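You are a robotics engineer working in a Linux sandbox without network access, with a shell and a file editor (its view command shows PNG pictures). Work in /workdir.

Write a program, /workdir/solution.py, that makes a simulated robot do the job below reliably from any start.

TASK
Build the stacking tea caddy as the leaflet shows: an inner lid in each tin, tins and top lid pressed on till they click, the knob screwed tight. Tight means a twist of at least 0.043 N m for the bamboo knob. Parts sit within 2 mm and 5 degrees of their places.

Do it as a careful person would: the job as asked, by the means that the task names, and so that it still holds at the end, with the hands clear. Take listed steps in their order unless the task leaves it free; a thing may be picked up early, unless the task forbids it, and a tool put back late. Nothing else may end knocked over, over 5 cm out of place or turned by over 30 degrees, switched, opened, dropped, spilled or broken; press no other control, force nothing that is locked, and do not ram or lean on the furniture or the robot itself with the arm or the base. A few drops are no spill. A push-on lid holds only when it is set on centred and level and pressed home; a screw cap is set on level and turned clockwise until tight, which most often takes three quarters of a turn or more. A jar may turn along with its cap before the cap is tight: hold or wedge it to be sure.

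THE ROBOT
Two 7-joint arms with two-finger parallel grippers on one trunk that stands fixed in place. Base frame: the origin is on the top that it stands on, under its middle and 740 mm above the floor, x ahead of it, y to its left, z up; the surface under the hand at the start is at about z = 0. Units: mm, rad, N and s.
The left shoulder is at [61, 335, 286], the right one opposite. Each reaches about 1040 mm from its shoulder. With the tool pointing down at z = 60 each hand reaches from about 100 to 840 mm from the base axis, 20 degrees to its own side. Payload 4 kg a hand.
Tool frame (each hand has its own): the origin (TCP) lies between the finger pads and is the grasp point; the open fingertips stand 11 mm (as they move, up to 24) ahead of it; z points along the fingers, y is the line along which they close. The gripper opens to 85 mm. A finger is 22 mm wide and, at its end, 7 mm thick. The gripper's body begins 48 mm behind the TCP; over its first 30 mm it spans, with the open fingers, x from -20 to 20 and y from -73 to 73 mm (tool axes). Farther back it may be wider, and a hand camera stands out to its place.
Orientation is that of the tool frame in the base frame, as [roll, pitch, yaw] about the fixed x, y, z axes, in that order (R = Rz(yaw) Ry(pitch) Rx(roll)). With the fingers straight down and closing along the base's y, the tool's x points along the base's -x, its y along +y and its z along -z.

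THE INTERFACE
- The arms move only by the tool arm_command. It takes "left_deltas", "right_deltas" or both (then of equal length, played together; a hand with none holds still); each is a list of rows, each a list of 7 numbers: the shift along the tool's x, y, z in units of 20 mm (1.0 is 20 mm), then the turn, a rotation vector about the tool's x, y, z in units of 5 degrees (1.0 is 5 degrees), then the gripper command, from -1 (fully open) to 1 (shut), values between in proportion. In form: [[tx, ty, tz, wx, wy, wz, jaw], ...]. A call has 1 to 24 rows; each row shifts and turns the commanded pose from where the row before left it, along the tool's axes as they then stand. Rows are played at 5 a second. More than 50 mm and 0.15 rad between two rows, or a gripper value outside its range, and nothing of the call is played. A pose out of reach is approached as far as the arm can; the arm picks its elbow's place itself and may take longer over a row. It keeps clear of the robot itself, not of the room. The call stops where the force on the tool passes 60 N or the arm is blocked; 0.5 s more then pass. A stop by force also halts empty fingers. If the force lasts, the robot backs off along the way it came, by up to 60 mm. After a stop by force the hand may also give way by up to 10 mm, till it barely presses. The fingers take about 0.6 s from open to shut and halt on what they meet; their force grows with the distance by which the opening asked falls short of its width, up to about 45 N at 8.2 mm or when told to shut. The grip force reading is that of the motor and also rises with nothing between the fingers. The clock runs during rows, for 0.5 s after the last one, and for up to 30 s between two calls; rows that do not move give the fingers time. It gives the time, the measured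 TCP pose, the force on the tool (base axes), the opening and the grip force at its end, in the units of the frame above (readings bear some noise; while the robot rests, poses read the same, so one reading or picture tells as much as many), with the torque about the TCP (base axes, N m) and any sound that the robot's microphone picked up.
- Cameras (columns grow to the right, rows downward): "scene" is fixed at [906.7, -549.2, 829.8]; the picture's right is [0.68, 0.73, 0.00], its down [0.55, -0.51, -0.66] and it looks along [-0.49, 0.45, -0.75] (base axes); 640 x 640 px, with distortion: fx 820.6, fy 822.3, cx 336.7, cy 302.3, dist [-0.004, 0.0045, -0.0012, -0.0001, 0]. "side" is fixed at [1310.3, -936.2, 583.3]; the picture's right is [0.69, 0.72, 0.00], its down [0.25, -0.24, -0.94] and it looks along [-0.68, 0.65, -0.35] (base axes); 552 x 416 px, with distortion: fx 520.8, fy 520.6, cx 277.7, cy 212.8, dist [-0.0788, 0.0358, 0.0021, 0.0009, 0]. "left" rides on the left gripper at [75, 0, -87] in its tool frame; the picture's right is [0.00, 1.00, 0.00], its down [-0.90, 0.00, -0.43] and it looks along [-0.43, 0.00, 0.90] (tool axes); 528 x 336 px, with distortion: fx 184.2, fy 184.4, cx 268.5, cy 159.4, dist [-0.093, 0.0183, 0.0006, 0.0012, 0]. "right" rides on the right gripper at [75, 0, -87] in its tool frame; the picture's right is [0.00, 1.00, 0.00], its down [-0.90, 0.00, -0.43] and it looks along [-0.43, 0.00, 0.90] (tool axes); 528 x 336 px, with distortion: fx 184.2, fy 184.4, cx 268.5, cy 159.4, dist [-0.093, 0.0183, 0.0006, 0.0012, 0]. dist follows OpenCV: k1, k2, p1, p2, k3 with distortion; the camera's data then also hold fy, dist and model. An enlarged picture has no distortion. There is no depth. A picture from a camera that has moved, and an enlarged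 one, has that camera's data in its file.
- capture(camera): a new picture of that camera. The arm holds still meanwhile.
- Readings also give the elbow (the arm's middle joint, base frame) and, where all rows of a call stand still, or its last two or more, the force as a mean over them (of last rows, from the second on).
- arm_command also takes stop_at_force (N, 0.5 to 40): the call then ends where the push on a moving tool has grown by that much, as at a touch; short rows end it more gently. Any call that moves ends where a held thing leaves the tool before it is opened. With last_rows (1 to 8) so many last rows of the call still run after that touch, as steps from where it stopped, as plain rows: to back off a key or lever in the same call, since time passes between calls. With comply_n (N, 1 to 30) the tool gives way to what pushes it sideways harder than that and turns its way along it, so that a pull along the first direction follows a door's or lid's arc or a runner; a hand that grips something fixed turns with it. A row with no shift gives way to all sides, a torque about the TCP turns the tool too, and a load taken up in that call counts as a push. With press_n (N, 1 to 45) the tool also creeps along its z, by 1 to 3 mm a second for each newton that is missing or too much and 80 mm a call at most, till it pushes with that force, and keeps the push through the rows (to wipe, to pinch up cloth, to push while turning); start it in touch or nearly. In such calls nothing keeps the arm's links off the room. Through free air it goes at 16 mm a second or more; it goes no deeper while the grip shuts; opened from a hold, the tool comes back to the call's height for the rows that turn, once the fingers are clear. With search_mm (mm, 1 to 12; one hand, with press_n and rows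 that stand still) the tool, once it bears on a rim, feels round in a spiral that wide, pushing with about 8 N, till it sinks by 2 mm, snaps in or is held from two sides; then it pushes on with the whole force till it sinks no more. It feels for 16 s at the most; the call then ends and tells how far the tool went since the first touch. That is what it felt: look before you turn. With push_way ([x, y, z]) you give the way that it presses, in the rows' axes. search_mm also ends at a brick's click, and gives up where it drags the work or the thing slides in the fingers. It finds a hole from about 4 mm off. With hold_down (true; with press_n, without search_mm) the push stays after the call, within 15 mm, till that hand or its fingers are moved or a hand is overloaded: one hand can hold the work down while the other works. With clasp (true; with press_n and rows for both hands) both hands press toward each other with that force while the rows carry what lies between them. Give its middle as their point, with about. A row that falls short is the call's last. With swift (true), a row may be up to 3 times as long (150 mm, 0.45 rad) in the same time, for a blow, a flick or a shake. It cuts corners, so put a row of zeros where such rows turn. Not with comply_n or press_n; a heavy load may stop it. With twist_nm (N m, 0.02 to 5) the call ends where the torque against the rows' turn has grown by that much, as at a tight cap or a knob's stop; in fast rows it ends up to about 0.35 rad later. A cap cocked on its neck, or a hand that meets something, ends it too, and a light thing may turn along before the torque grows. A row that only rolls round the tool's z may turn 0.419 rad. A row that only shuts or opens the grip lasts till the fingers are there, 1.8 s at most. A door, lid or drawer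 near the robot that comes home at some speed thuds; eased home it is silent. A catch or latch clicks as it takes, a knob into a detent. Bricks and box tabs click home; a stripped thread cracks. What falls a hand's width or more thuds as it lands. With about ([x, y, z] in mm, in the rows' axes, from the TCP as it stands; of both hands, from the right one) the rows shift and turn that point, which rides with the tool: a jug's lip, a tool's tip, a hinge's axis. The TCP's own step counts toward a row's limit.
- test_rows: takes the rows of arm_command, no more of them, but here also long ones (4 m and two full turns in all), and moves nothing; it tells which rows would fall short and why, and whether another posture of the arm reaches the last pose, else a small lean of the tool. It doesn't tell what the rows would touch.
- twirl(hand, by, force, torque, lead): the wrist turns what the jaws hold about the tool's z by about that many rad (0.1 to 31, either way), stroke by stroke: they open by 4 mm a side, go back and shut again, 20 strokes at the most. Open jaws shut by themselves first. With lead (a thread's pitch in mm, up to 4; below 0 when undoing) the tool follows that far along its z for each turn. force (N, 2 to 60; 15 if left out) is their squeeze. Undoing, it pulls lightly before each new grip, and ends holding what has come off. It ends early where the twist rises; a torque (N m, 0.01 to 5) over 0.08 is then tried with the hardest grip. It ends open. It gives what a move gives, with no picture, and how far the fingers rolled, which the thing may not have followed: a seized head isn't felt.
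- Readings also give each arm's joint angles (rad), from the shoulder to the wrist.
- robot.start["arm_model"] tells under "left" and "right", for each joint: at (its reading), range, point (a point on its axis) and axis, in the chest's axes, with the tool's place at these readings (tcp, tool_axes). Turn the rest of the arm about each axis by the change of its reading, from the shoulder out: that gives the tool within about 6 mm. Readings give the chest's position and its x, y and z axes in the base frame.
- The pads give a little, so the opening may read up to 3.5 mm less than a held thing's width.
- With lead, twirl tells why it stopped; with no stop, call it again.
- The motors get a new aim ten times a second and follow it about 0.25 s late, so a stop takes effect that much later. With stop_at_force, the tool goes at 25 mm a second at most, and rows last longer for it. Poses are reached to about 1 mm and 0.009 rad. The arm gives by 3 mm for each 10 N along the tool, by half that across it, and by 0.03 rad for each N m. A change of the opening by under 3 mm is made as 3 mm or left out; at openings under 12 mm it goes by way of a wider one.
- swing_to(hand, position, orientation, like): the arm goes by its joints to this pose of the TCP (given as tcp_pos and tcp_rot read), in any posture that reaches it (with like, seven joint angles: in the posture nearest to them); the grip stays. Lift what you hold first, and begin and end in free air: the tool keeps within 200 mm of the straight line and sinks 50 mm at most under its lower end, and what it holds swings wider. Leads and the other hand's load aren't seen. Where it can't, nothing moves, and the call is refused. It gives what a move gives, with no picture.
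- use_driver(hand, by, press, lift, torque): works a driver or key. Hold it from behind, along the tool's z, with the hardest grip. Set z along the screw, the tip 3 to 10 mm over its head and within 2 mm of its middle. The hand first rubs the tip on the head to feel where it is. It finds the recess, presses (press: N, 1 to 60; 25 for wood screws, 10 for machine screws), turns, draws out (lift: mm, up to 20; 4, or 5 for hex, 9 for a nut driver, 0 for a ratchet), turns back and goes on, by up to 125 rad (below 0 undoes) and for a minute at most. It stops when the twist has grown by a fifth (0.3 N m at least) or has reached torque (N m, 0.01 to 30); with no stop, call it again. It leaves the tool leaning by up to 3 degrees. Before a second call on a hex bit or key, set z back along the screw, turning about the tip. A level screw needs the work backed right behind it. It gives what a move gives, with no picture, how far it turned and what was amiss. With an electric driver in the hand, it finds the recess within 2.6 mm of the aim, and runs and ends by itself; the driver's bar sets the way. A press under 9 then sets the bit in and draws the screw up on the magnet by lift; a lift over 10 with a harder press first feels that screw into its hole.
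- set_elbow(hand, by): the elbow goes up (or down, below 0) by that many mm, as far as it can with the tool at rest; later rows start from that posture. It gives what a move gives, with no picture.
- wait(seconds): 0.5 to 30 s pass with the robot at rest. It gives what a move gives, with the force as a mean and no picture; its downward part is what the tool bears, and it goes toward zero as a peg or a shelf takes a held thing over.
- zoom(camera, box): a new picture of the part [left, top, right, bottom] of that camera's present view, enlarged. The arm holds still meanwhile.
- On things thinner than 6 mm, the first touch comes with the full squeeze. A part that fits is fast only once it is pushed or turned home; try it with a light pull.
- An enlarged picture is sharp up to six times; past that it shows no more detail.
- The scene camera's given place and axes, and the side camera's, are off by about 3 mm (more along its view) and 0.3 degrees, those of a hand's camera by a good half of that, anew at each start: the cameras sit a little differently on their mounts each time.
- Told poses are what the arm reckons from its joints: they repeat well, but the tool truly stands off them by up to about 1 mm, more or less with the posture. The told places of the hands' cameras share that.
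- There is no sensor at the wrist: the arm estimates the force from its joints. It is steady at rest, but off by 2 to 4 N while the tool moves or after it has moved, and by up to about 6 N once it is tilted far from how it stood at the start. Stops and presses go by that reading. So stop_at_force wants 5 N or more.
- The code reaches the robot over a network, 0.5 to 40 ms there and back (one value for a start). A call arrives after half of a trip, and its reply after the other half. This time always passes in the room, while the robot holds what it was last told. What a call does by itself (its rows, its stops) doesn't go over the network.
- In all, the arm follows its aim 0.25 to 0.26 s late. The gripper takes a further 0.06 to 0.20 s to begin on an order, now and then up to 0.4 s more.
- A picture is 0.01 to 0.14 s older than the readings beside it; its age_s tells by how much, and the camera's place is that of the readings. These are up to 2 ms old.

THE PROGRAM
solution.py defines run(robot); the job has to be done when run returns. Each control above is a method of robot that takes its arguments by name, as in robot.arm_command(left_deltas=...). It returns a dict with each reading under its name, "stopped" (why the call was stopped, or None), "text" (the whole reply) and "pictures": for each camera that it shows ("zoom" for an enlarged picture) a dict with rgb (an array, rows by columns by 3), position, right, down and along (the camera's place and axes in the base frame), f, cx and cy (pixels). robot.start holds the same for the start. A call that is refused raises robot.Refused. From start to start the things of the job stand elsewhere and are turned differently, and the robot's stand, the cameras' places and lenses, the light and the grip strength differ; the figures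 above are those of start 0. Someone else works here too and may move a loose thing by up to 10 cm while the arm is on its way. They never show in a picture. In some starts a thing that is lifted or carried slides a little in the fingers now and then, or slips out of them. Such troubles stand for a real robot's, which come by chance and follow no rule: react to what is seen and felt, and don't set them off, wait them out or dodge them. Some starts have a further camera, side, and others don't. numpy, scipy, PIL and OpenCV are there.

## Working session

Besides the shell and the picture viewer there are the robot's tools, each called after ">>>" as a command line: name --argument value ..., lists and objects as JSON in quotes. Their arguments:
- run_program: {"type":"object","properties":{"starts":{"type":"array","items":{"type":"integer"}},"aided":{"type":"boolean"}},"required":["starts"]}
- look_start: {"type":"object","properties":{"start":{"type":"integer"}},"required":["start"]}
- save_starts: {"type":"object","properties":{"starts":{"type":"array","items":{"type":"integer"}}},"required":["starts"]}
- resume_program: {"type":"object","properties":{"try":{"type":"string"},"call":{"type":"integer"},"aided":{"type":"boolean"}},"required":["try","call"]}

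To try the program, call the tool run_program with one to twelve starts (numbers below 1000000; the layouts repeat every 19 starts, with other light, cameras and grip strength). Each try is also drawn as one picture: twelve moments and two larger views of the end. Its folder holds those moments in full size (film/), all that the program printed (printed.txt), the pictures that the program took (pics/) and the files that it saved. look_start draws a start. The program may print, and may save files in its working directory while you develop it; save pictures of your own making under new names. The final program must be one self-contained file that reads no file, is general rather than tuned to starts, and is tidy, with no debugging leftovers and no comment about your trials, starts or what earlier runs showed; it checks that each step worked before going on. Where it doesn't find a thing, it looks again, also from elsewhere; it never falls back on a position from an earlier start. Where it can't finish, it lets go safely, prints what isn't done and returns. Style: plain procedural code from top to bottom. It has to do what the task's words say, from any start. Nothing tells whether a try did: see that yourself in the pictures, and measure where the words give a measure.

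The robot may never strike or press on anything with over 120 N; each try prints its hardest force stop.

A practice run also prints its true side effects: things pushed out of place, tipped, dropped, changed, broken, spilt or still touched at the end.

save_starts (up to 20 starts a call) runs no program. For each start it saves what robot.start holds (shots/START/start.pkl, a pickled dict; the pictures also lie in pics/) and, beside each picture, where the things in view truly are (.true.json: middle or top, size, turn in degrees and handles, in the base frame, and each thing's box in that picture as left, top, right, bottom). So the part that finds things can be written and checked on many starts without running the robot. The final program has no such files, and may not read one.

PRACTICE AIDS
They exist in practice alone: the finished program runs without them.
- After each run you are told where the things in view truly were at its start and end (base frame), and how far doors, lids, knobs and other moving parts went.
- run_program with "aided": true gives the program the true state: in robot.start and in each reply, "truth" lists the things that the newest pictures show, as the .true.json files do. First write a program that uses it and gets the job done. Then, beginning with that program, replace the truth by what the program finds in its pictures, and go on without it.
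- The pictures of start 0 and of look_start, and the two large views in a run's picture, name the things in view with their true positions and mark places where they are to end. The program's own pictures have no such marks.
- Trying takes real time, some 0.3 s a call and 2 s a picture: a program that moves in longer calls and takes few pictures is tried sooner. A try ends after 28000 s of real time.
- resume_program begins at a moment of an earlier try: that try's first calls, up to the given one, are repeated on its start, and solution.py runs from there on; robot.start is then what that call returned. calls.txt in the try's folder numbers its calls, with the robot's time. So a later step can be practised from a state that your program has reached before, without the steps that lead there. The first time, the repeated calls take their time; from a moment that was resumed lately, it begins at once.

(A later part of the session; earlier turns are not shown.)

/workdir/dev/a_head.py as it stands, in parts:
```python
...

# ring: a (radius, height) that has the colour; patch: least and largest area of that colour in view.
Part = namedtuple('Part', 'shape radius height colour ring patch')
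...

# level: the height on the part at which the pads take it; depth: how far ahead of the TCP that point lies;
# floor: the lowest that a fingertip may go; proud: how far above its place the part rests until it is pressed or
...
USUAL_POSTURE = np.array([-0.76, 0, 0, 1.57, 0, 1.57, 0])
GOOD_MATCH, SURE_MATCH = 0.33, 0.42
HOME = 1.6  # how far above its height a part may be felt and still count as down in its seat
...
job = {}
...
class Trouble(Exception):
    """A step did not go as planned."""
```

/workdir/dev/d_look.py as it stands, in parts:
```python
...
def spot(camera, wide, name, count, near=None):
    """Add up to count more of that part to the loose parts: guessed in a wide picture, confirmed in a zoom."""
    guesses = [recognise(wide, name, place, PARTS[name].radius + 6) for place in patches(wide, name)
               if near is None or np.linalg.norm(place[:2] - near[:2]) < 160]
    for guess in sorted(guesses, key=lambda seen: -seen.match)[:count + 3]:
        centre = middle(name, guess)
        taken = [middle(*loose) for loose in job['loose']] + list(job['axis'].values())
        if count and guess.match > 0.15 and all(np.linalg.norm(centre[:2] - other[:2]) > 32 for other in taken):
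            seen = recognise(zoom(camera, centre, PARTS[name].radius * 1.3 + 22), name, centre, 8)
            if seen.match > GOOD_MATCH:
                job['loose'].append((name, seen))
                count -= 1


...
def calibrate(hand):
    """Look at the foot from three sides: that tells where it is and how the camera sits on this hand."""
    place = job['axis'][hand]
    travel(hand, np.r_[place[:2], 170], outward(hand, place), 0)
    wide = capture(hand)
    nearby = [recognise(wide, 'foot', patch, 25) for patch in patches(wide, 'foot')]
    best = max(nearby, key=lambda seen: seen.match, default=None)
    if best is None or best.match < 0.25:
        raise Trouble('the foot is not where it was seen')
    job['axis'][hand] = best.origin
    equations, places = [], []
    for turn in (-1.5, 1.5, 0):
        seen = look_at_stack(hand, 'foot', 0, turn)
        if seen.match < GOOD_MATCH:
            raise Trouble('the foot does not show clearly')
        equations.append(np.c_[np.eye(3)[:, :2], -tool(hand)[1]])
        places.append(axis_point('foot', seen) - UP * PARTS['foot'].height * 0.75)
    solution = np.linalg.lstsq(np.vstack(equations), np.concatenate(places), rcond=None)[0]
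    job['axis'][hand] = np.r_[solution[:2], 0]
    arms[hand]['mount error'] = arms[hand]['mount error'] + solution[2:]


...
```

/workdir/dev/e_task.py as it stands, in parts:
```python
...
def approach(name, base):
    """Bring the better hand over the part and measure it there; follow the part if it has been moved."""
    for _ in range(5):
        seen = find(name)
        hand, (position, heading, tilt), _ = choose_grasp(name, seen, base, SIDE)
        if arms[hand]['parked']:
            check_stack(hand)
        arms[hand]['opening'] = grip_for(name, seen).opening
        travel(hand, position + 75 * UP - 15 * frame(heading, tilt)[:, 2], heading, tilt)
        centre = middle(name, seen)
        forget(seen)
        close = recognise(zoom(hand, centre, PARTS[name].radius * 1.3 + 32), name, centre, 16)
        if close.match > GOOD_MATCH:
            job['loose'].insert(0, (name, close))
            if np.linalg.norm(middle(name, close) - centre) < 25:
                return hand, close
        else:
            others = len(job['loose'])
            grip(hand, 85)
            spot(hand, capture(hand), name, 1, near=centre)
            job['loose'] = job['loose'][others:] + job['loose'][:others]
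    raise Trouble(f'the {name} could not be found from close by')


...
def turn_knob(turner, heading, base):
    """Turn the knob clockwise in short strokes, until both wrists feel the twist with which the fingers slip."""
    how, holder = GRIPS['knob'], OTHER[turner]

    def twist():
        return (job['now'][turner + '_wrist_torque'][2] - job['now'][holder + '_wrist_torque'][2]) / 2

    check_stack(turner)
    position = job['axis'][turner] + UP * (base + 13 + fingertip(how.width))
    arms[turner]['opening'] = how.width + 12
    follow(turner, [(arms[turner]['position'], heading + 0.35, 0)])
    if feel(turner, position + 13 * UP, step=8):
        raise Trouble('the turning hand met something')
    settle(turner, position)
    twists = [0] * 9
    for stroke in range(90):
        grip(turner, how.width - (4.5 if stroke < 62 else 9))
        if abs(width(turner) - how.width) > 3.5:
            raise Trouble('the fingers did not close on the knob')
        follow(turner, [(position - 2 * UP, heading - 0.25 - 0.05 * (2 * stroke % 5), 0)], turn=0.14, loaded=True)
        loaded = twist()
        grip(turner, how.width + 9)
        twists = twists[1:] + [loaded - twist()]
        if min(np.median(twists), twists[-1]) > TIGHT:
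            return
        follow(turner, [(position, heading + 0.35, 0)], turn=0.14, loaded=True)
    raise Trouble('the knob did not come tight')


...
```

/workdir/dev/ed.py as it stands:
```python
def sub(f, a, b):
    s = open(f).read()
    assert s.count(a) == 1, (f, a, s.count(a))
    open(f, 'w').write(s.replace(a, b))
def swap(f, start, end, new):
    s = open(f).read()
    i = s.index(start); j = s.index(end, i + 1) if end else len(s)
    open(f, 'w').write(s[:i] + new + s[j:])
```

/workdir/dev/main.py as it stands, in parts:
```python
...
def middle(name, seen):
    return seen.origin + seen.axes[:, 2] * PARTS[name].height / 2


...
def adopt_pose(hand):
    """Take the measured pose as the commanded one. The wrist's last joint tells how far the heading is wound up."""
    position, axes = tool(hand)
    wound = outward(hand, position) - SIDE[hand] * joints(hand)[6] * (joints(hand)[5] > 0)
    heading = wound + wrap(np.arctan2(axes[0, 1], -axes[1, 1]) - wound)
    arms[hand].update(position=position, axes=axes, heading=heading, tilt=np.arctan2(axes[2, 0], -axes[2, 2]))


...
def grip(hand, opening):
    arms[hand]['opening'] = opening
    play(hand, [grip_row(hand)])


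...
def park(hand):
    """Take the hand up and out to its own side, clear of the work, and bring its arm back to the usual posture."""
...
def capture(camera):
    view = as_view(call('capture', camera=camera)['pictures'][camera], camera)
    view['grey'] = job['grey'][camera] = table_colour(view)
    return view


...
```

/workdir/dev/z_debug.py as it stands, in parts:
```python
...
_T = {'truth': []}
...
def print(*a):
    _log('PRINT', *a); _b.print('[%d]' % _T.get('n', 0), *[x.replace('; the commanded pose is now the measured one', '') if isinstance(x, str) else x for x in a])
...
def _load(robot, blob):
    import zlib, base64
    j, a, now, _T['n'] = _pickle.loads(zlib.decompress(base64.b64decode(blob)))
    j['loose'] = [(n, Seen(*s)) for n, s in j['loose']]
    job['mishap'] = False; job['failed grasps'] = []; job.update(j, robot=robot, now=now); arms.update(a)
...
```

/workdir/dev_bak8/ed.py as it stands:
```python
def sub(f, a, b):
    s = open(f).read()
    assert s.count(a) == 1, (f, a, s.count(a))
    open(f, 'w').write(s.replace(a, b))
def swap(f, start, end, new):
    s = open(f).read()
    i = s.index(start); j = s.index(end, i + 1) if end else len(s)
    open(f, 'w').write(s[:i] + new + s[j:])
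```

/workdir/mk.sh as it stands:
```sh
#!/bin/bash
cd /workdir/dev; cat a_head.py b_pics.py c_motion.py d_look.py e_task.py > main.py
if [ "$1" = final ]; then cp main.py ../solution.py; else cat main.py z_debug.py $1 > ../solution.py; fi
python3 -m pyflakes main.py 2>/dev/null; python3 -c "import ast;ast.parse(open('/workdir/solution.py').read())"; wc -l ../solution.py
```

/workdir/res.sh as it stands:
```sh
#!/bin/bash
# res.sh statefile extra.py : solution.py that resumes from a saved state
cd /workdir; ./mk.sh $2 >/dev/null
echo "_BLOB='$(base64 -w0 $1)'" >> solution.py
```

```bash
cd /workdir/dev; python3 - <<'E'
from ed import *
swap('a_head.py', "# ring: a (radius", "# level: the height", """# ring: a (radius, height) that has the colour; patch: least and largest area of that colour in view; match: how
# well its outline has to fit a picture of the table (bamboo stands out least).
Part = namedtuple('Part', 'shape radius height colour ring patch match')
PARTS = {
    'foot': Part('foot', 62, 31, 'bamboo', (33, 22.2), (1500, 9000), 0.28),
    'green tin': Part('tin', 28.5, 57, 'green', (28.4, 25), (200, 5000), 0.33),
    'red tin': Part('tin', 28.5, 57, 'red', (28.4, 25), (200, 5000), 0.33),
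    'blue tin': Part('tin', 28.5, 57, 'blue', (28.4, 25), (200, 5000), 0.33),
    'top lid': Part('top', 28.5, 33, 'dark', (28.6, 14), (300, 5000), 0.33),
    'knob': Part('knob', 14, 25, 'bamboo', (12.5, 23.5), (200, 1300), 0.22),
    'inner lid': Part('inner', 26, 16.4, 'dark', (6.5, 10), (50, 900), 0.33),
}

""")
sub('d_look.py', """        taken = [middle(*loose) for loose in job['loose']] + list(job['axis'].values())
        if count and guess.match > 0.15 and all(np.linalg.norm(centre[:2] - other[:2]) > 32 for other in taken):
""", """        taken = [(middle(*loose), 32) for loose in job['loose']] + [(axis, 55) for axis in job['axis'].values()]
        if count and guess.match > 0.15 and all(np.linalg.norm(centre[:2] - at[:2]) > room for at, room in taken):
""")
sub('d_look.py', """            if seen.match > GOOD_MATCH:
                job['loose'].append""", """            if seen.match > PARTS[name].match:
                job['loose'].append""")
sub('d_look.py', "best is None or best.match < 0.25", "best is None or best.match < 0.22")
sub('d_look.py', """        if seen.match < GOOD_MATCH:
            raise Trouble('the foot does""", """        if seen.match < PARTS['foot'].match:
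            raise Trouble('the foot does""")
sub('e_task.py', "if close.match > GOOD_MATCH:", "if close.match > PARTS[name].match:")
E
cd ..; grep -h "see foot" runs/0{45,46,47,48,49,50,51,52,53,58,64,76}_start*/log.txt | grep -E "m 0\.[0-3]"; grep -l "see foot m 0.22" runs/*/log.txt;  grep -B3 -A6 "tin m 0.25" runs/0{45,46,47,48,49,50,51,52,53,58,64,76}_start*/log.txt | cut -c1-150
```

```text
[6 16]   see foot m 0.36 [463.1 -48.5  15.5] tilt 0.0 
[6 16]   see foot m 0.22 [396.8 523.6  15.5] tilt 0.0 
runs/053_start18/log.txt
runs/064_start2022/log.txt-[6 16]   see foot m 0.49 [248.2  37.8  15.5] tilt 0.0 
runs/064_start2022/log.txt-[7 16]   see green tin m 0.38 [ 428.8 -101.8   28.5] tilt 0.0 
runs/064_start2022/log.txt-[8 16]   see red tin m 0.38 [279.7 175.6  28.5] tilt 0.0 
runs/064_start2022/log.txt:[9 16]   see blue tin m 0.25 [131.4 180.2  28.5] tilt 0.0 
runs/064_start2022/log.txt-[10 16]   see top lid m 0.36 [ 391.6 -193.5   16.5] tilt 0.0 
runs/064_start2022/log.txt-[11 16]   see knob m 0.60 [351.7  26.3  12.5] tilt 0.0 
runs/064_start2022/log.txt-[12 16]   see inner lid m 0.62 [366.8 197.2   8.2] tilt 0.0 
runs/064_start2022/log.txt-[13 16]   see inner lid m 0.63 [419.6 279.7   8.2] tilt 0.0 
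runs/064_start2022/log.txt-[14 16]   see inner lid m 0.63 [ 267.8 -213.     8.2] tilt 0.0 
runs/064_start2022/log.txt-[15 16] capture side
```

```bash
cd /workdir/dev; python3 - <<'E'
from ed import *
sub('a_head.py', "(1500, 9000), 0.28)", "(1500, 9000), 0.33)")
sub('a_head.py', "GOOD_MATCH, SURE_MATCH = 0.33, 0.42", "FAIR_MATCH, GOOD_MATCH, SURE_MATCH = 0.25, 0.33, 0.42")
sub('d_look.py', "best is None or best.match < 0.22", "best is None or best.match < FAIR_MATCH")
sub('d_look.py', "if seen.match < PARTS['foot'].match:", "if seen.match < FAIR_MATCH:")
E
cd ..; sed -n '68,76p' runs/076_start2029/calls.txt; grep "see inner" runs/076_start2029/log.txt runs/076_start2027/log.txt | cut -c1-120; ls runs/076_start2029/
```

```text
68 131.3 s arm_command
69 131.3 s zoom
70 134.0 s arm_command
71 134.0 s zoom
72 136.0 s arm_command
73 138.5 s arm_command
74 139.4 s arm_command
75 140.3 s arm_command
76 141.7 s arm_command
runs/076_start2029/log.txt:[13 18]   see inner lid m 0.73 [602.2 -88.    8.2] tilt 0.0 
runs/076_start2029/log.txt:[14 18]   see inner lid m 0.68 [251.3 -46.7   8.2] tilt 0.0 
runs/076_start2029/log.txt:[15 18]   see inner lid m 0.68 [343.2 -32.5   8.2] tilt 0.0 
runs/076_start2029/log.txt:[71 134]   see inner lid m 0.64 [605.5 -90.1   8.2] tilt 0.0 
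runs/076_start2029/log.txt:[87 160]   see inner lid m 0.65 [254.9 -48.3   8.2] tilt 0.0 
runs/076_start2029/log.txt:[134 233]   see inner lid m 0.63 [346.6 -34.2   8.2] tilt 0.0 
runs/076_start2029/log.txt:[192 335]   see inner lid m 0.72 [ 547.5 -145.     8.2] tilt 0.0 
runs/076_start2029/log.txt:[197 359]   see inner lid m 0.68 [ 550.3 -146.8    8.2] tilt 0.0 
runs/076_start2027/log.txt:[13 18]   see inner lid m 0.70 [619.1  32.4   8.2] tilt 0.0 
runs/076_start2027/log.txt:[14 18]   see inner lid m 0.66 [ 336.9 -118.6    8.2] tilt 0.0 
runs/076_start2027/log.txt:[15 18]   see inner lid m 0.66 [202.9   6.8   8.2] tilt 0.0 
runs/076_start2027/log.txt:[70 146]   see inner lid m 0.67 [616.1  34.8   8.2] tilt 0.0 
runs/076_start2027/log.txt:[86 171]   see inner lid m 0.65 [ 333.2 -119.     8.2] tilt 0.0 
runs/076_start2027/log.txt:[103 199]   see inner lid m 0.67 [197.3   7.2   8.2] tilt 0.0 
runs/076_start2027/log.txt:[152 276]   see inner lid m 0.71 [651.6 -24.8   8.2] tilt 0.0 
runs/076_start2027/log.txt:[153 276]   see inner lid m 0.68 [380.5 -95.9   8.2] tilt 0.0 
runs/076_start2027/log.txt:[158 304]   see inner lid m 0.65 [650.3 -23.3   8.2] tilt 0.0 
runs/076_start2027/log.txt:[230 434]   see inner lid m 0.68 [377.  -95.8   8.2] tilt 0.0 
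calls.txt
film
film.png
log.txt
pics
printed.txt
solution.py
state_101_red_tin70.bin
state_132_inner_lid121.bin
state_148_blue_tin118.bin
state_188_inner_lid169.bin
state_211_top_lid166.bin
state_245_knob189.bin
state_265_screw.bin
state_38_green_tin22.bin
state_69_inner_lid73.bin
state_85_inner_lid73.bin
```

```bash
cd /workdir; cat > dev/x18.py <<'E'
def run(robot):
    _load(robot, _BLOB)
    job['now'] = robot.start
    adopt_pose('right'); adopt_pose('left')
    for c in ('scene', 'right'):
        capture(c); print([(t['name'], t['centre']) for t in _T['truth'] if 'foot' in t['name'] or 'green' in t['name']])
    park('right')
    capture('scene'); print([(t['name'], t['centre']) for t in _T['truth'] if 'foot' in t['name'] or 'green' in t['name']])
E
./res.sh runs/076_start2029/state_69_inner_lid73.bin x18.py
```

```text
(no output)
```

>>> resume_program --try "runs/076_start2029" --call 69 --aided true

```text
start 2029: the program ran to its end; ended at 140 s after 6 calls; force stops 0; side effects: none; picture: runs/077_start2029/film.png
truly, at the start (base frame, mm): inner lid middle [346.0, -34.0, 8.0], turned 151.0 degrees; inner lid middle [254.0, -48.0, 8.0], turned 41.0 degrees; inner lid middle [604.0, -90.0, 8.0], turned 152.0 degrees; green stacking tin middle [533.0, -218.0, 29.0], turned 61.0 degrees; red stacking tin middle [389.0, -191.0, 29.0], turned 64.0 degrees; blue stacking tin middle [168.0, -166.0, 29.0], turned 179.0 degrees; top lid middle [417.0, 67.0, 17.0], turned 120.0 degrees; bamboo knob middle [662.0, -220.0, 13.0], turned 2.0 degrees; leaflet middle [433.0, 269.0, 133.0], turned -3.0 degrees; bamboo caddy foot middle [470.0, -50.0, 19.0], turned 0.0 degrees
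truly, at the end (base frame, mm): inner lid middle [346.0, -34.0, 8.0], turned 151.0 degrees; inner lid middle [254.0, -48.0, 8.0], turned 41.0 degrees; inner lid middle [604.0, -90.0, 8.0], turned 152.0 degrees; green stacking tin middle [471.0, -50.0, 51.0], turned 81.0 degrees; red stacking tin middle [389.0, -191.0, 29.0], turned 64.0 degrees; blue stacking tin middle [168.0, -166.0, 29.0], turned 179.0 degrees; top lid middle [417.0, 67.0, 17.0], turned 120.0 degrees; bamboo knob middle [662.0, -220.0, 13.0], turned 2.0 degrees; leaflet middle [433.0, 269.0, 133.0], turned -3.0 degrees
[70] [('green stacking tin', [471.0, -50.0, 51.0]), ('bamboo caddy foot', [471.0, -50.0, 19.0])]
[71] [('green stacking tin', [471.0, -50.0, 51.0]), ('bamboo caddy foot', [471.0, -50.0, 19.0])]
[75] [('green stacking tin', [471.0, -50.0, 51.0])]
```

```bash
cd /workdir; for f in runs/0{53,64,76}_start*/log.txt; do echo -n "${f:5:13} "; grep "END twists" $f | sed -E 's/.*END twists //; s/clicks.*//'; done
```

```text
053_start1000 59 -1 -1 0 2 1 2 2 1 0 2 1 2 0 1 2 0 2 -4 2 -1 -1 3 -1 -2 -2 -2 -1 -1 -3 0 2 0 1 4 -3 1 0 0 -1 -5 2 2 -1 3 -3 -2 2 -2 -1 -3 -1 2 3 14 11 11 16 0 21 
053_start1001 58 -4 1 1 -2 -3 -2 1 2 -3 -5 -2 -2 0 3 3 -3 -3 -2 0 -8 2 2 0 -4 -4 1 4 -1 4 0 5 -3 1 0 -2 0 3 1 -1 -2 -1 -2 6 -1 -2 2 4 0 -9 -4 0 -1 4 25 20 24 11 10 
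053_start1002 63 6 1 -4 -6 2 0 2 -2 -2 10 0 4 2 1 -3 2 1 4 6 6 -11 1 1 -7 -1 -1 3 0 1 0 1 -3 -1 4 -1 -2 1 0 -4 8 2 2 -3 2 3 0 -6 -1 0 -2 2 -5 4 -1 17 -2 14 17 18 3 2 2 57 
053_start1003 59 6 1 0 4 0 1 -6 1 -4 0 2 3 -3 -5 -4 0 -6 -2 -2 -2 2 -8 1 2 0 -2 0 1 0 2 -1 3 1 2 1 3 1 0 2 0 2 0 -4 -1 1 1 -1 1 -6 -2 1 0 2 11 30 7 16 20 12 
053_start1004 61 5 0 2 3 4 -2 -4 -4 1 3 2 -12 3 2 -3 6 -2 5 3 -2 1 -3 2 -2 1 1 -1 2 0 4 4 1 -2 -1 4 -6 4 -3 -1 -10 -6 1 2 -2 -4 1 3 -4 4 4 -3 5 5 6 20 3 14 20 2 37 16 
053_start1005 59 6 -1 -10 -1 1 2 2 5 -3 1 3 12 -6 -9 -3 12 -2 -8 5 -2 -6 7 -5 -4 -8 2 2 -2 4 3 -6 -1 1 2 9 1 -2 -6 -4 -5 1 -2 -2 -3 2 2 -2 0 -1 -3 0 9 1 2 9 1 12 19 15 
053_start13/l 60 2 -2 -3 4 -5 -2 10 -3 -2 -3 -2 -2 4 -4 -4 -3 1 3 4 -4 2 -6 -2 -6 -5 -5 -3 -19 -6 2 4 -4 -3 -3 -1 0 4 4 -5 -1 -2 -3 4 -7 -4 -1 1 3 -2 1 -2 -1 -4 14 14 16 6 1 13 12 
053_start18/l 0 
064_start2014 59 -9 -8 1 2 0 0 2 -8 -4 3 2 2 4 4 0 -2 -6 4 0 -10 5 1 5 -4 8 0 4 6 1 0 -8 -7 0 2 -3 7 1 2 13 2 2 12 -1 1 3 1 2 2 -2 5 -1 1 8 2 2 8 18 16 8 
064_start2015 58 1 -2 -8 3 1 2 4 3 -1 -12 3 -5 2 -4 -1 1 2 -2 4 -2 5 -2 1 5 1 3 -3 0 2 -4 -1 -2 -1 -3 -4 -11 -3 6 -2 -2 0 -2 -2 5 -2 1 -5 0 -2 -8 -3 4 -2 28 14 24 16 12 
064_start2016 58 -1 -1 -6 0 -2 1 -5 0 1 1 1 0 -3 -4 -1 -2 -1 -1 -5 -1 0 0 1 -10 2 -10 0 2 -6 0 0 2 -1 2 2 2 0 -1 1 0 2 1 1 -2 0 2 0 0 2 0 0 0 2 18 21 26 12 15 
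064_start2017 58 -1 2 -3 -2 -2 0 -1 -2 -3 -1 -2 2 0 -2 3 -1 1 2 -4 5 2 0 -1 1 0 5 2 3 0 -1 2 -3 -2 0 6 -3 -1 -2 -5 -2 2 9 2 2 -3 0 0 8 -3 0 2 0 -3 26 22 15 31 26 
064_start2018 58 1 -5 0 -3 1 0 -1 -4 0 1 1 -4 0 0 -2 0 -1 0 1 -8 3 -4 0 1 1 1 2 -3 -10 2 1 -3 1 -1 -1 2 -3 1 1 -6 -2 -3 5 1 2 -2 -2 2 1 2 2 2 -1 12 24 10 36 21 
064_start2019 0 
064_start2020 59 5 2 5 -1 -1 -16 3 8 3 -6 2 -1 -5 0 2 -6 -1 -3 -2 -1 -4 -2 2 -4 3 -6 2 -2 -8 -21 5 -3 -14 4 6 4 -2 -5 -4 -4 -4 -8 1 0 -3 7 -2 -4 -4 1 1 4 3 19 8 18 4 10 11 
064_start2021 58 -1 3 -5 -1 2 4 -2 -3 0 4 -1 -1 4 2 1 6 0 2 2 -5 -1 -4 0 1 3 -2 -1 1 5 -4 0 2 6 1 -3 0 1 0 -2 1 -8 -2 0 1 2 2 -1 2 -2 2 -2 3 0 23 19 20 38 27 
064_start2022 58 5 1 6 -2 6 -1 -3 -2 5 7 2 4 1 5 -1 4 2 -6 3 1 -1 4 0 1 5 -4 -5 -3 0 4 0 -4 -9 -2 4 3 -6 0 2 5 -6 -1 -1 3 -3 4 -2 -3 -2 -6 5 6 -3 20 38 12 32 30 
064_start2023 58 2 2 -7 -4 -4 0 0 7 -3 -1 -1 8 4 -10 -3 -10 -3 3 -3 6 -6 -4 -2 -2 -5 0 -8 9 -5 -2 -1 -4 -6 2 -10 3 0 -12 2 -6 -1 -8 -1 -1 10 6 9 -4 -5 4 -1 -2 2 15 32 18 26 43 
076_start2024 60 -5 7 1 -4 -6 -2 -1 1 7 1 -17 -3 -2 -3 -1 2 -5 0 6 -1 7 -1 -2 1 1 1 1 -2 0 -1 -8 -1 4 3 12 -6 6 2 3 -1 3 2 -4 1 3 -1 2 1 0 -2 -6 2 -8 12 12 7 6 16 8 10 
076_start2025 58 -1 -2 1 2 -1 1 0 0 1 -2 11 1 -5 2 1 2 1 0 1 4 -1 2 -1 10 4 8 3 4 -6 -5 -2 11 -6 -1 -2 -6 -2 2 2 -2 11 2 5 -7 -2 4 -3 2 2 0 2 2 -1 15 10 25 27 9 
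076_start2026 58 2 5 -1 0 -2 -2 -4 -1 -2 -2 -2 -3 -4 0 -4 -6 1 2 -2 0 2 0 2 -3 -3 -1 0 -1 1 -4 -3 -1 -2 -6 -2 2 -3 -2 -1 -7 -2 -3 -2 -2 -6 -1 -2 -1 2 -5 1 2 1 24 17 22 19 8 
076_start2027 58 3 -1 -2 -2 6 3 -3 0 -1 -3 -2 4 1 -2 -2 1 -2 -4 1 -1 0 -3 -2 0 1 -4 0 2 -2 -2 -6 -1 -5 2 1 3 -4 -1 0 -6 0 -5 0 0 -1 0 2 -2 7 1 -1 -1 4 30 24 34 24 20 
076_start2028 59 3 2 0 0 1 1 0 1 1 -1 1 1 2 2 -2 -1 -3 -3 0 6 -1 1 -1 0 0 1 -4 -3 -1 -3 1 -1 -6 1 -1 1 1 0 1 -2 1 0 1 2 -4 2 0 3 1 0 1 3 2 12 18 6 32 20 11 
076_start2029 60 -1 -4 -4 -4 1 0 6 -2 -7 1 -4 0 2 2 -3 -2 -2 -3 1 -2 -2 0 -1 -2 4 -1 -4 1 -4 -1 -1 -3 -3 1 -5 1 0 3 -2 -2 4 2 3 2 -2 1 1 1 0 2 1 -2 1 8 34 6 7 23 11 19 
076_start2030 57 1 -1 -2 0 -4 1 0 3 0 -8 1 -1 0 5 8 2 3 -4 1 0 2 1 1 2 0 6 6 0 -2 6 1 -4 -2 0 7 -4 2 3 -8 -1 0 2 -1 -3 2 6 11 -5 -3 2 -6 0 11 8 15 16 20 
076_start2031 55 5 0 -8 3 -5 2 2 0 1 -2 -1 2 -3 1 0 12 2 8 -5 -5 -3 5 -2 4 -2 1 -1 10 -2 -1 8 0 -1 -1 1 3 3 1 -3 0 1 -5 1 -4 -2 -7 -4 8 -7 10 -5 12 1 14 26 
076_start2032 63 -4 -7 -8 8 -5 -4 -6 -1 -3 5 2 -2 5 2 -4 -2 4 2 -6 -5 -24 -11 -3 -11 -10 -4 1 -10 -6 2 -1 -11 -6 -7 -8 -8 6 5 1 1 -1 -6 -12 0 0 -2 -10 -14 2 -2 -8 8 2 4 13 7 6 11 3 16 30 2 36 
```

```bash
cd /workdir/dev; python3 - <<'E'
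from ed import *
sub('e_task.py', """    twists = [0] * 9
    for stroke in range(90):
        grip(turner, how.width - (4.5 if stroke < 62 else 9))""", """    twists = [0] * 13
    for stroke in range(100):
        grip(turner, how.width - (4.5 if stroke < 72 else 9))""")
E
cd ..; ./mk.sh
```

```text
1328 ../solution.py
```

>>> run_program --starts '[3013,3021,3022,3023,3024,3025,3026,3027,3028,3029,3030,3035]'

```text
start 3013: the program ran to its end; ended at 852 s after 512 calls; force stops 0; side effects: none; picture: runs/078_start3013/film.png
truly, at the start (base frame, mm): inner lid middle [339.0, -111.0, 8.0], turned -35.0 degrees; inner lid middle [201.0, -166.0, 8.0], turned -157.0 degrees; inner lid middle [605.0, -46.0, 8.0], turned -66.0 degrees; green stacking tin middle [623.0, 68.0, 29.0], turned 67.0 degrees; red stacking tin middle [498.0, -218.0, 29.0], turned -104.0 degrees; blue stacking tin middle [321.0, 46.0, 29.0], turned 80.0 degrees; top lid middle [737.0, -32.0, 17.0], turned -84.0 degrees; bamboo knob middle [630.0, -211.0, 13.0], turned -68.0 degrees; leaflet middle [580.0, 300.0, 133.0], turned 8.0 degrees; bamboo caddy foot middle [470.0, -50.0, 19.0], turned 0.0 degrees
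truly, at the end (base frame, mm): inner lid middle [468.0, -50.0, 129.0], turned -69.0 degrees; inner lid middle [468.0, -50.0, 177.0], turned -127.0 degrees; inner lid middle [468.0, -50.0, 81.0], turned -59.0 degrees; green stacking tin middle [469.0, -50.0, 51.0], turned 66.0 degrees; red stacking tin middle [469.0, -50.0, 99.0], turned -85.0 degrees; blue stacking tin middle [469.0, -50.0, 147.0], turned 59.0 degrees; top lid middle [469.0, -50.0, 183.0], turned -74.0 degrees; bamboo knob middle [469.0, -50.0, 202.0], turned -46.0 degrees
[509] The caddy is built.
[512] strokes 60 -3 -2 12 29 4 38 19 14 15 19 odd None None

start 3021: the program ran to its end; ended at 895 s after 535 calls; force stops 0; side effects: none; picture: runs/078_start3021/film.png
truly, at the start (base frame, mm): inner lid middle [345.0, -71.0, 8.0], turned -67.0 degrees; inner lid middle [224.0, -218.0, 8.0], turned 43.0 degrees; inner lid middle [482.0, 96.0, 8.0], turned 34.0 degrees; green stacking tin middle [697.0, -74.0, 29.0], turned 17.0 degrees; red stacking tin middle [352.0, 36.0, 29.0], turned 36.0 degrees; blue stacking tin middle [162.0, 111.0, 29.0], turned 9.0 degrees; top lid middle [602.0, -255.0, 17.0], turned -81.0 degrees; bamboo knob middle [535.0, -141.0, 13.0], turned -171.0 degrees; leaflet middle [443.0, 280.0, 133.0], turned -7.0 degrees; bamboo caddy foot middle [470.0, -50.0, 19.0], turned 0.0 degrees
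truly, at the end (base frame, mm): inner lid middle [469.0, -49.0, 129.0], turned -72.0 degrees; inner lid middle [469.0, -49.0, 81.0], turned 73.0 degrees; inner lid middle [469.0, -49.0, 177.0], turned 24.0 degrees; green stacking tin middle [469.0, -49.0, 51.0], turned 28.0 degrees; red stacking tin middle [469.0, -49.0, 99.0], turned 38.0 degrees; blue stacking tin middle [469.0, -49.0, 147.0], turned -34.0 degrees; top lid middle [469.0, -49.0, 183.0], turned -55.0 degrees; bamboo knob middle [469.0, -49.0, 202.0], turned -100.0 degrees; leaflet middle [443.0, 280.0, 133.0], turned -7.0 degrees
[532] The caddy is built.
[535] strokes 67 16 6 3 15 1 12 10 3 25 12 odd None None

start 3022: the program ran to its end; ended at 918 s after 549 calls; force stops 0; side effects: none; picture: runs/078_start3022/film.png
truly, at the start (base frame, mm): inner lid middle [316.0, -81.0, 8.0], turned 159.0 degrees; inner lid middle [211.0, 12.0, 8.0], turned 96.0 degrees; inner lid middle [553.0, 87.0, 8.0], turned 26.0 degrees; green stacking tin middle [686.0, -144.0, 29.0], turned 7.0 degrees; red stacking tin middle [413.0, 99.0, 29.0], turned 154.0 degrees; blue stacking tin middle [257.0, -177.0, 29.0], turned -126.0 degrees; top lid middle [508.0, -191.0, 17.0], turned -56.0 degrees; bamboo knob middle [677.0, -257.0, 13.0], turned 132.0 degrees; leaflet middle [452.0, 277.0, 133.0], turned -3.0 degrees; bamboo caddy foot middle [470.0, -50.0, 19.0], turned 0.0 degrees
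truly, at the end (base frame, mm): inner lid middle [468.0, -50.0, 177.0], turned 174.0 degrees; inner lid middle [468.0, -50.0, 129.0], turned 64.0 degrees; inner lid middle [468.0, -50.0, 81.0], turned 18.0 degrees; green stacking tin middle [469.0, -50.0, 51.0], turned 25.0 degrees; red stacking tin middle [469.0, -50.0, 99.0], turned 135.0 degrees; blue stacking tin middle [469.0, -50.0, 147.0], turned -102.0 degrees; top lid middle [469.0, -50.0, 183.0], turned -53.0 degrees; bamboo knob middle [469.0, -50.0, 202.0], turned 158.0 degrees; leaflet middle [452.0, 277.0, 133.0], turned -3.0 degrees
[42] green tin: stopped in row 5 (right hand): the held thing left the tool
[547] The caddy is built.
[549] strokes 61 -3 2 20 20 26 20 5 18 17 22 odd None None

start 3023: the program ran to its end; ended at 895 s after 533 calls; force stops 0; side effects: none; picture: runs/078_start3023/film.png
truly, at the start (base frame, mm): inner lid middle [365.0, 65.0, 8.0], turned -144.0 degrees; inner lid middle [329.0, -224.0, 8.0], turned 108.0 degrees; inner lid middle [470.0, 74.0, 8.0], turned 57.0 degrees; green stacking tin middle [757.0, 72.0, 29.0], turned 71.0 degrees; red stacking tin middle [353.0, -24.0, 29.0], turned 4.0 degrees; blue stacking tin middle [221.0, 16.0, 29.0], turned 16.0 degrees; top lid middle [462.0, -163.0, 17.0], turned 98.0 degrees; bamboo knob middle [593.0, 1.0, 13.0], turned -67.0 degrees; leaflet middle [555.0, 270.0, 133.0], turned 2.0 degrees; bamboo caddy foot middle [470.0, -50.0, 19.0], turned 0.0 degrees
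truly, at the end (base frame, mm): inner lid middle [470.0, -49.0, 129.0], turned -178.0 degrees; inner lid middle [470.0, -49.0, 81.0], turned 129.0 degrees; inner lid middle [470.0, -49.0, 177.0], turned 47.0 degrees; green stacking tin middle [470.0, -49.0, 51.0], turned 57.0 degrees; red stacking tin middle [470.0, -49.0, 99.0], turned 11.0 degrees; blue stacking tin middle [470.0, -49.0, 147.0], turned 36.0 degrees; top lid middle [470.0, -49.0, 183.0], turned 121.0 degrees; bamboo knob middle [470.0, -49.0, 202.0], turned -82.0 degrees
[48] green tin: stopped in row 5 (left hand): the held thing left the tool
[530] The caddy is built.
[533] strokes 60 1 1 3 20 11 26 22 13 20 14 odd None None

start 3024: the program ran to its end; ended at 943 s after 560 calls; force stops 0; side effects: none; picture: runs/078_start3024/film.png
truly, at the start (base frame, mm): inner lid middle [406.0, -33.0, 8.0], turned -39.0 degrees; inner lid middle [395.0, -134.0, 8.0], turned -154.0 degrees; inner lid middle [680.0, -129.0, 8.0], turned 124.0 degrees; green stacking tin middle [548.0, -176.0, 29.0], turned -26.0 degrees; red stacking tin middle [418.0, 81.0, 29.0], turned -94.0 degrees; blue stacking tin middle [235.0, 71.0, 29.0], turned -127.0 degrees; top lid middle [676.0, -41.0, 17.0], turned -179.0 degrees; bamboo knob middle [749.0, -94.0, 13.0], turned 170.0 degrees; leaflet middle [506.0, 266.0, 133.0], turned -7.0 degrees; bamboo caddy foot middle [520.0, -50.0, 19.0], turned 0.0 degrees
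truly, at the end (base frame, mm): inner lid middle [520.0, -50.0, 177.0], turned -19.0 degrees; inner lid middle [519.0, -50.0, 129.0], turned -125.0 degrees; inner lid middle [520.0, -50.0, 81.0], turned 106.0 degrees; green stacking tin middle [520.0, -50.0, 51.0], turned -13.0 degrees; red stacking tin middle [520.0, -50.0, 99.0], turned -112.0 degrees; blue stacking tin middle [520.0, -50.0, 147.0], turned -159.0 degrees; top lid middle [520.0, -50.0, 183.0], turned -159.0 degrees; bamboo knob middle [520.0, -50.0, 202.0], turned -178.0 degrees
[141] blue tin: stopped in row 6 (right hand): the held thing left the tool
[271] heard: snap, pop
[558] The caddy is built.
[560] strokes 60 -1 0 2 22 29 22 23 19 25 29 odd None None

start 3025: the program ran to its end; ended at 828 s after 497 calls; force stops 0; side effects: none; picture: runs/078_start3025/film.png
truly, at the start (base frame, mm): inner lid middle [565.0, 109.0, 8.0], turned -107.0 degrees; inner lid middle [666.0, 147.0, 8.0], turned 151.0 degrees; inner lid middle [248.0, -19.0, 8.0], turned -34.0 degrees; green stacking tin middle [214.0, -140.0, 29.0], turned -14.0 degrees; red stacking tin middle [505.0, -74.0, 29.0], turned 110.0 degrees; blue stacking tin middle [645.0, -60.0, 29.0], turned 32.0 degrees; top lid middle [281.0, 106.0, 17.0], turned -2.0 degrees; bamboo knob middle [357.0, -66.0, 13.0], turned 21.0 degrees; leaflet middle [511.0, -269.0, 133.0], turned 171.0 degrees; bamboo caddy foot middle [430.0, 50.0, 19.0], turned -180.0 degrees
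truly, at the end (base frame, mm): inner lid middle [429.0, 51.0, 129.0], turned -115.0 degrees; inner lid middle [429.0, 51.0, 81.0], turned 132.0 degrees; inner lid middle [428.0, 51.0, 177.0], turned -55.0 degrees; green stacking tin middle [429.0, 51.0, 51.0], turned 22.0 degrees; red stacking tin middle [429.0, 51.0, 99.0], turned 117.0 degrees; blue stacking tin middle [429.0, 51.0, 147.0], turned 54.0 degrees; top lid middle [429.0, 51.0, 183.0], turned -18.0 degrees; bamboo knob middle [429.0, 51.0, 202.0], turned 63.0 degrees
[494] The caddy is built.
[497] strokes 58 5 6 2 8 0 22 26 17 28 19 odd None None

start 3026: the program ran to its end; ended at 874 s after 518 calls; force stops 0; side effects: none; picture: runs/078_start3026/film.png
truly, at the start (base frame, mm): inner lid middle [529.0, -192.0, 8.0], turned -3.0 degrees; inner lid middle [396.0, 93.0, 8.0], turned -39.0 degrees; inner lid middle [608.0, -177.0, 8.0], turned -110.0 degrees; green stacking tin middle [763.0, 79.0, 29.0], turned 12.0 degrees; red stacking tin middle [360.0, -182.0, 29.0], turned -42.0 degrees; blue stacking tin middle [525.0, 88.0, 29.0], turned -136.0 degrees; top lid middle [721.0, -170.0, 17.0], turned 3.0 degrees; bamboo knob middle [671.0, -36.0, 13.0], turned 20.0 degrees; bamboo caddy foot middle [520.0, -50.0, 19.0], turned 0.0 degrees; leaflet middle [442.0, 298.0, 133.0], turned -2.0 degrees
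truly, at the end (base frame, mm): inner lid middle [520.0, -50.0, 81.0], turned -39.0 degrees; inner lid middle [519.0, -50.0, 177.0], turned -66.0 degrees; inner lid middle [519.0, -50.0, 129.0], turned -95.0 degrees; green stacking tin middle [519.0, -51.0, 51.0], turned -8.0 degrees; red stacking tin middle [519.0, -51.0, 99.0], turned -24.0 degrees; blue stacking tin middle [519.0, -51.0, 147.0], turned -148.0 degrees; top lid middle [519.0, -51.0, 183.0], turned 20.0 degrees; bamboo knob middle [519.0, -51.0, 202.0], turned 13.0 degrees; leaflet middle [442.0, 298.0, 133.0], turned -2.0 degrees
[516] The caddy is built.
[518] strokes 60 -1 -1 1 14 10 21 16 11 24 18 odd None None

start 3027: the program ran to its end; ended at 910 s after 538 calls; force stops 0; side effects: none; picture: runs/078_start3027/film.png
truly, at the start (base frame, mm): inner lid middle [376.0, -327.0, 8.0], turned -144.0 degrees; inner lid middle [134.0, -158.0, 8.0], turned 150.0 degrees; inner lid middle [382.0, 15.0, 8.0], turned 152.0 degrees; green stacking tin middle [741.0, -100.0, 29.0], turned -114.0 degrees; red stacking tin middle [248.0, -127.0, 29.0], turned -176.0 degrees; blue stacking tin middle [158.0, 12.0, 29.0], turned 116.0 degrees; top lid middle [587.0, -148.0, 17.0], turned 46.0 degrees; bamboo knob middle [666.0, 26.0, 13.0], turned 9.0 degrees; leaflet middle [386.0, 232.0, 133.0], turned 6.0 degrees; bamboo caddy foot middle [420.0, -100.0, 19.0], turned 0.0 degrees
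truly, at the end (base frame, mm): inner lid middle [420.0, -101.0, 81.0], turned -111.0 degrees; inner lid middle [420.0, -101.0, 177.0], turned 174.0 degrees; inner lid middle [419.0, -101.0, 129.0], turned 107.0 degrees; green stacking tin middle [420.0, -101.0, 51.0], turned -99.0 degrees; red stacking tin middle [420.0, -101.0, 99.0], turned 175.0 degrees; blue stacking tin middle [420.0, -101.0, 147.0], turned 108.0 degrees; top lid middle [420.0, -101.0, 183.0], turned 56.0 degrees; bamboo knob middle [420.0, -101.0, 202.0], turned -15.0 degrees
[140] blue tin: the fingers did not close on the blue tin
[535] The caddy is built.
[538] strokes 61 -6 -8 12 8 29 18 2 16 26 24 odd None None

start 3028: the program ran to its end; ended at 923 s after 547 calls; force stops 0; side effects: none; picture: runs/078_start3028/film.png
truly, at the start (base frame, mm): inner lid middle [436.0, -181.0, 8.0], turned -28.0 degrees; inner lid middle [299.0, -141.0, 8.0], turned -141.0 degrees; inner lid middle [678.0, -48.0, 8.0], turned 112.0 degrees; green stacking tin middle [733.0, 84.0, 29.0], turned -50.0 degrees; red stacking tin middle [392.0, 133.0, 29.0], turned 161.0 degrees; blue stacking tin middle [195.0, 62.0, 29.0], turned 148.0 degrees; top lid middle [636.0, 94.0, 17.0], turned -150.0 degrees; bamboo knob middle [499.0, 115.0, 13.0], turned 28.0 degrees; leaflet middle [463.0, 311.0, 133.0], turned 3.0 degrees; bamboo caddy foot middle [470.0, -50.0, 19.0], turned 0.0 degrees
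truly, at the end (base frame, mm): inner lid middle [468.0, -49.0, 129.0], turned -17.0 degrees; inner lid middle [468.0, -49.0, 81.0], turned -121.0 degrees; inner lid middle [468.0, -49.0, 177.0], turned 122.0 degrees; green stacking tin middle [469.0, -50.0, 51.0], turned -105.0 degrees; red stacking tin middle [469.0, -50.0, 99.0], turned 149.0 degrees; blue stacking tin middle [469.0, -50.0, 147.0], turned 169.0 degrees; top lid middle [469.0, -50.0, 183.0], turned -170.0 degrees; bamboo knob middle [469.0, -50.0, 202.0], turned 11.0 degrees; leaflet middle [463.0, 311.0, 133.0], turned 3.0 degrees
[46] green tin: the fingers did not close on the green tin
[545] The caddy is built.
[547] strokes 63 15 5 30 17 4 7 8 12 31 13 odd None None

start 3029: the program ran to its end; ended at 977 s after 579 calls; force stops 0; side effects: none; picture: runs/078_start3029/film.png
truly, at the start (base frame, mm): inner lid middle [370.0, 191.0, 8.0], turned -17.0 degrees; inner lid middle [423.0, 274.0, 8.0], turned 161.0 degrees; inner lid middle [270.0, -224.0, 8.0], turned 144.0 degrees; green stacking tin middle [433.0, -112.0, 29.0], turned 124.0 degrees; red stacking tin middle [282.0, 170.0, 29.0], turned 129.0 degrees; blue stacking tin middle [132.0, 174.0, 29.0], turned -50.0 degrees; top lid middle [395.0, -204.0, 17.0], turned -157.0 degrees; bamboo knob middle [355.0, 18.0, 13.0], turned 99.0 degrees; leaflet middle [605.0, -99.0, 133.0], turned -90.0 degrees; bamboo caddy foot middle [250.0, 30.0, 19.0], turned -90.0 degrees
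truly, at the end (base frame, mm): inner lid middle [248.0, 30.0, 81.0], turned -48.0 degrees; inner lid middle [249.0, 30.0, 129.0], turned 112.0 degrees; inner lid middle [248.0, 30.0, 177.0], turned 134.0 degrees; green stacking tin middle [249.0, 30.0, 51.0], turned 102.0 degrees; red stacking tin middle [249.0, 30.0, 99.0], turned 109.0 degrees; blue stacking tin middle [249.0, 30.0, 147.0], turned -57.0 degrees; top lid middle [249.0, 30.0, 183.0], turned -159.0 degrees; bamboo knob middle [249.0, 30.0, 202.0], turned 57.0 degrees
[43] green tin: stopped in row 9 (right hand): the held thing left the tool
[110] inner lid: the fingers did not close on the inner lid
[577] The caddy is built.
[579] strokes 65 0 13 20 5 21 -5 16 14 4 22 odd None None

start 3030: the program ran to its end; ended at 838 s after 509 calls; force stops 0; side effects: none; picture: runs/078_start3030/film.png
truly, at the start (base frame, mm): inner lid middle [389.0, -81.0, 8.0], turned -154.0 degrees; inner lid middle [275.0, -40.0, 8.0], turned 28.0 degrees; inner lid middle [425.0, 25.0, 8.0], turned -122.0 degrees; green stacking tin middle [871.0, -44.0, 29.0], turned 22.0 degrees; red stacking tin middle [511.0, -226.0, 29.0], turned -163.0 degrees; blue stacking tin middle [327.0, -315.0, 29.0], turned 24.0 degrees; top lid middle [712.0, -58.0, 17.0], turned 22.0 degrees; bamboo knob middle [743.0, 27.0, 13.0], turned -40.0 degrees; leaflet middle [547.0, 241.0, 133.0], turned 0.0 degrees; bamboo caddy foot middle [520.0, -100.0, 19.0], turned 0.0 degrees
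truly, at the end (base frame, mm): inner lid middle [522.0, -100.0, 81.0], turned -163.0 degrees; inner lid middle [522.0, -100.0, 177.0], turned 2.0 degrees; inner lid middle [521.0, -101.0, 129.0], turned -142.0 degrees; green stacking tin middle [521.0, -100.0, 51.0], turned 31.0 degrees; red stacking tin middle [521.0, -100.0, 99.0], turned -177.0 degrees; blue stacking tin middle [521.0, -100.0, 147.0], turned 48.0 degrees; top lid middle [521.0, -100.0, 183.0], turned 27.0 degrees; bamboo knob middle [521.0, -100.0, 202.0], turned -58.0 degrees
[507] The caddy is built.
[509] strokes 60 -2 -3 2 20 24 18 20 22 22 24 odd None None

start 3035: the program ran to its end; ended at 908 s after 554 calls; force stops 0; side effects: none; picture: runs/078_start3035/film.png
truly, at the start (base frame, mm): inner lid middle [258.0, -115.0, 8.0], turned -28.0 degrees; inner lid middle [101.0, -95.0, 8.0], turned -61.0 degrees; inner lid middle [561.0, -160.0, 8.0], turned 36.0 degrees; green stacking tin middle [455.0, -173.0, 29.0], turned -73.0 degrees; red stacking tin middle [377.0, 117.0, 29.0], turned 158.0 degrees; blue stacking tin middle [240.0, 6.0, 29.0], turned -44.0 degrees; top lid middle [631.0, -53.0, 17.0], turned -8.0 degrees; bamboo knob middle [591.0, 4.0, 14.0], turned 139.0 degrees; bamboo caddy foot middle [420.0, -50.0, 19.0], turned 0.0 degrees; leaflet middle [697.0, 235.0, 20.0], turned 11.0 degrees
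truly, at the end (base frame, mm): inner lid middle [421.0, -49.0, 129.0], turned -46.0 degrees; inner lid middle [420.0, -48.0, 177.0], turned -66.0 degrees; inner lid middle [420.0, -49.0, 81.0], turned 54.0 degrees; green stacking tin middle [420.0, -49.0, 51.0], turned -87.0 degrees; red stacking tin middle [420.0, -49.0, 99.0], turned 141.0 degrees; blue stacking tin middle [420.0, -49.0, 147.0], turned -67.0 degrees; top lid middle [420.0, -49.0, 183.0], turned -18.0 degrees; bamboo knob middle [420.0, -49.0, 202.0], turned -126.0 degrees
[234] knob: a pose was out of reach
[551] The caddy is built.
[554] strokes 63 4 15 11 10 25 1 21 10 7 32 odd None None
```

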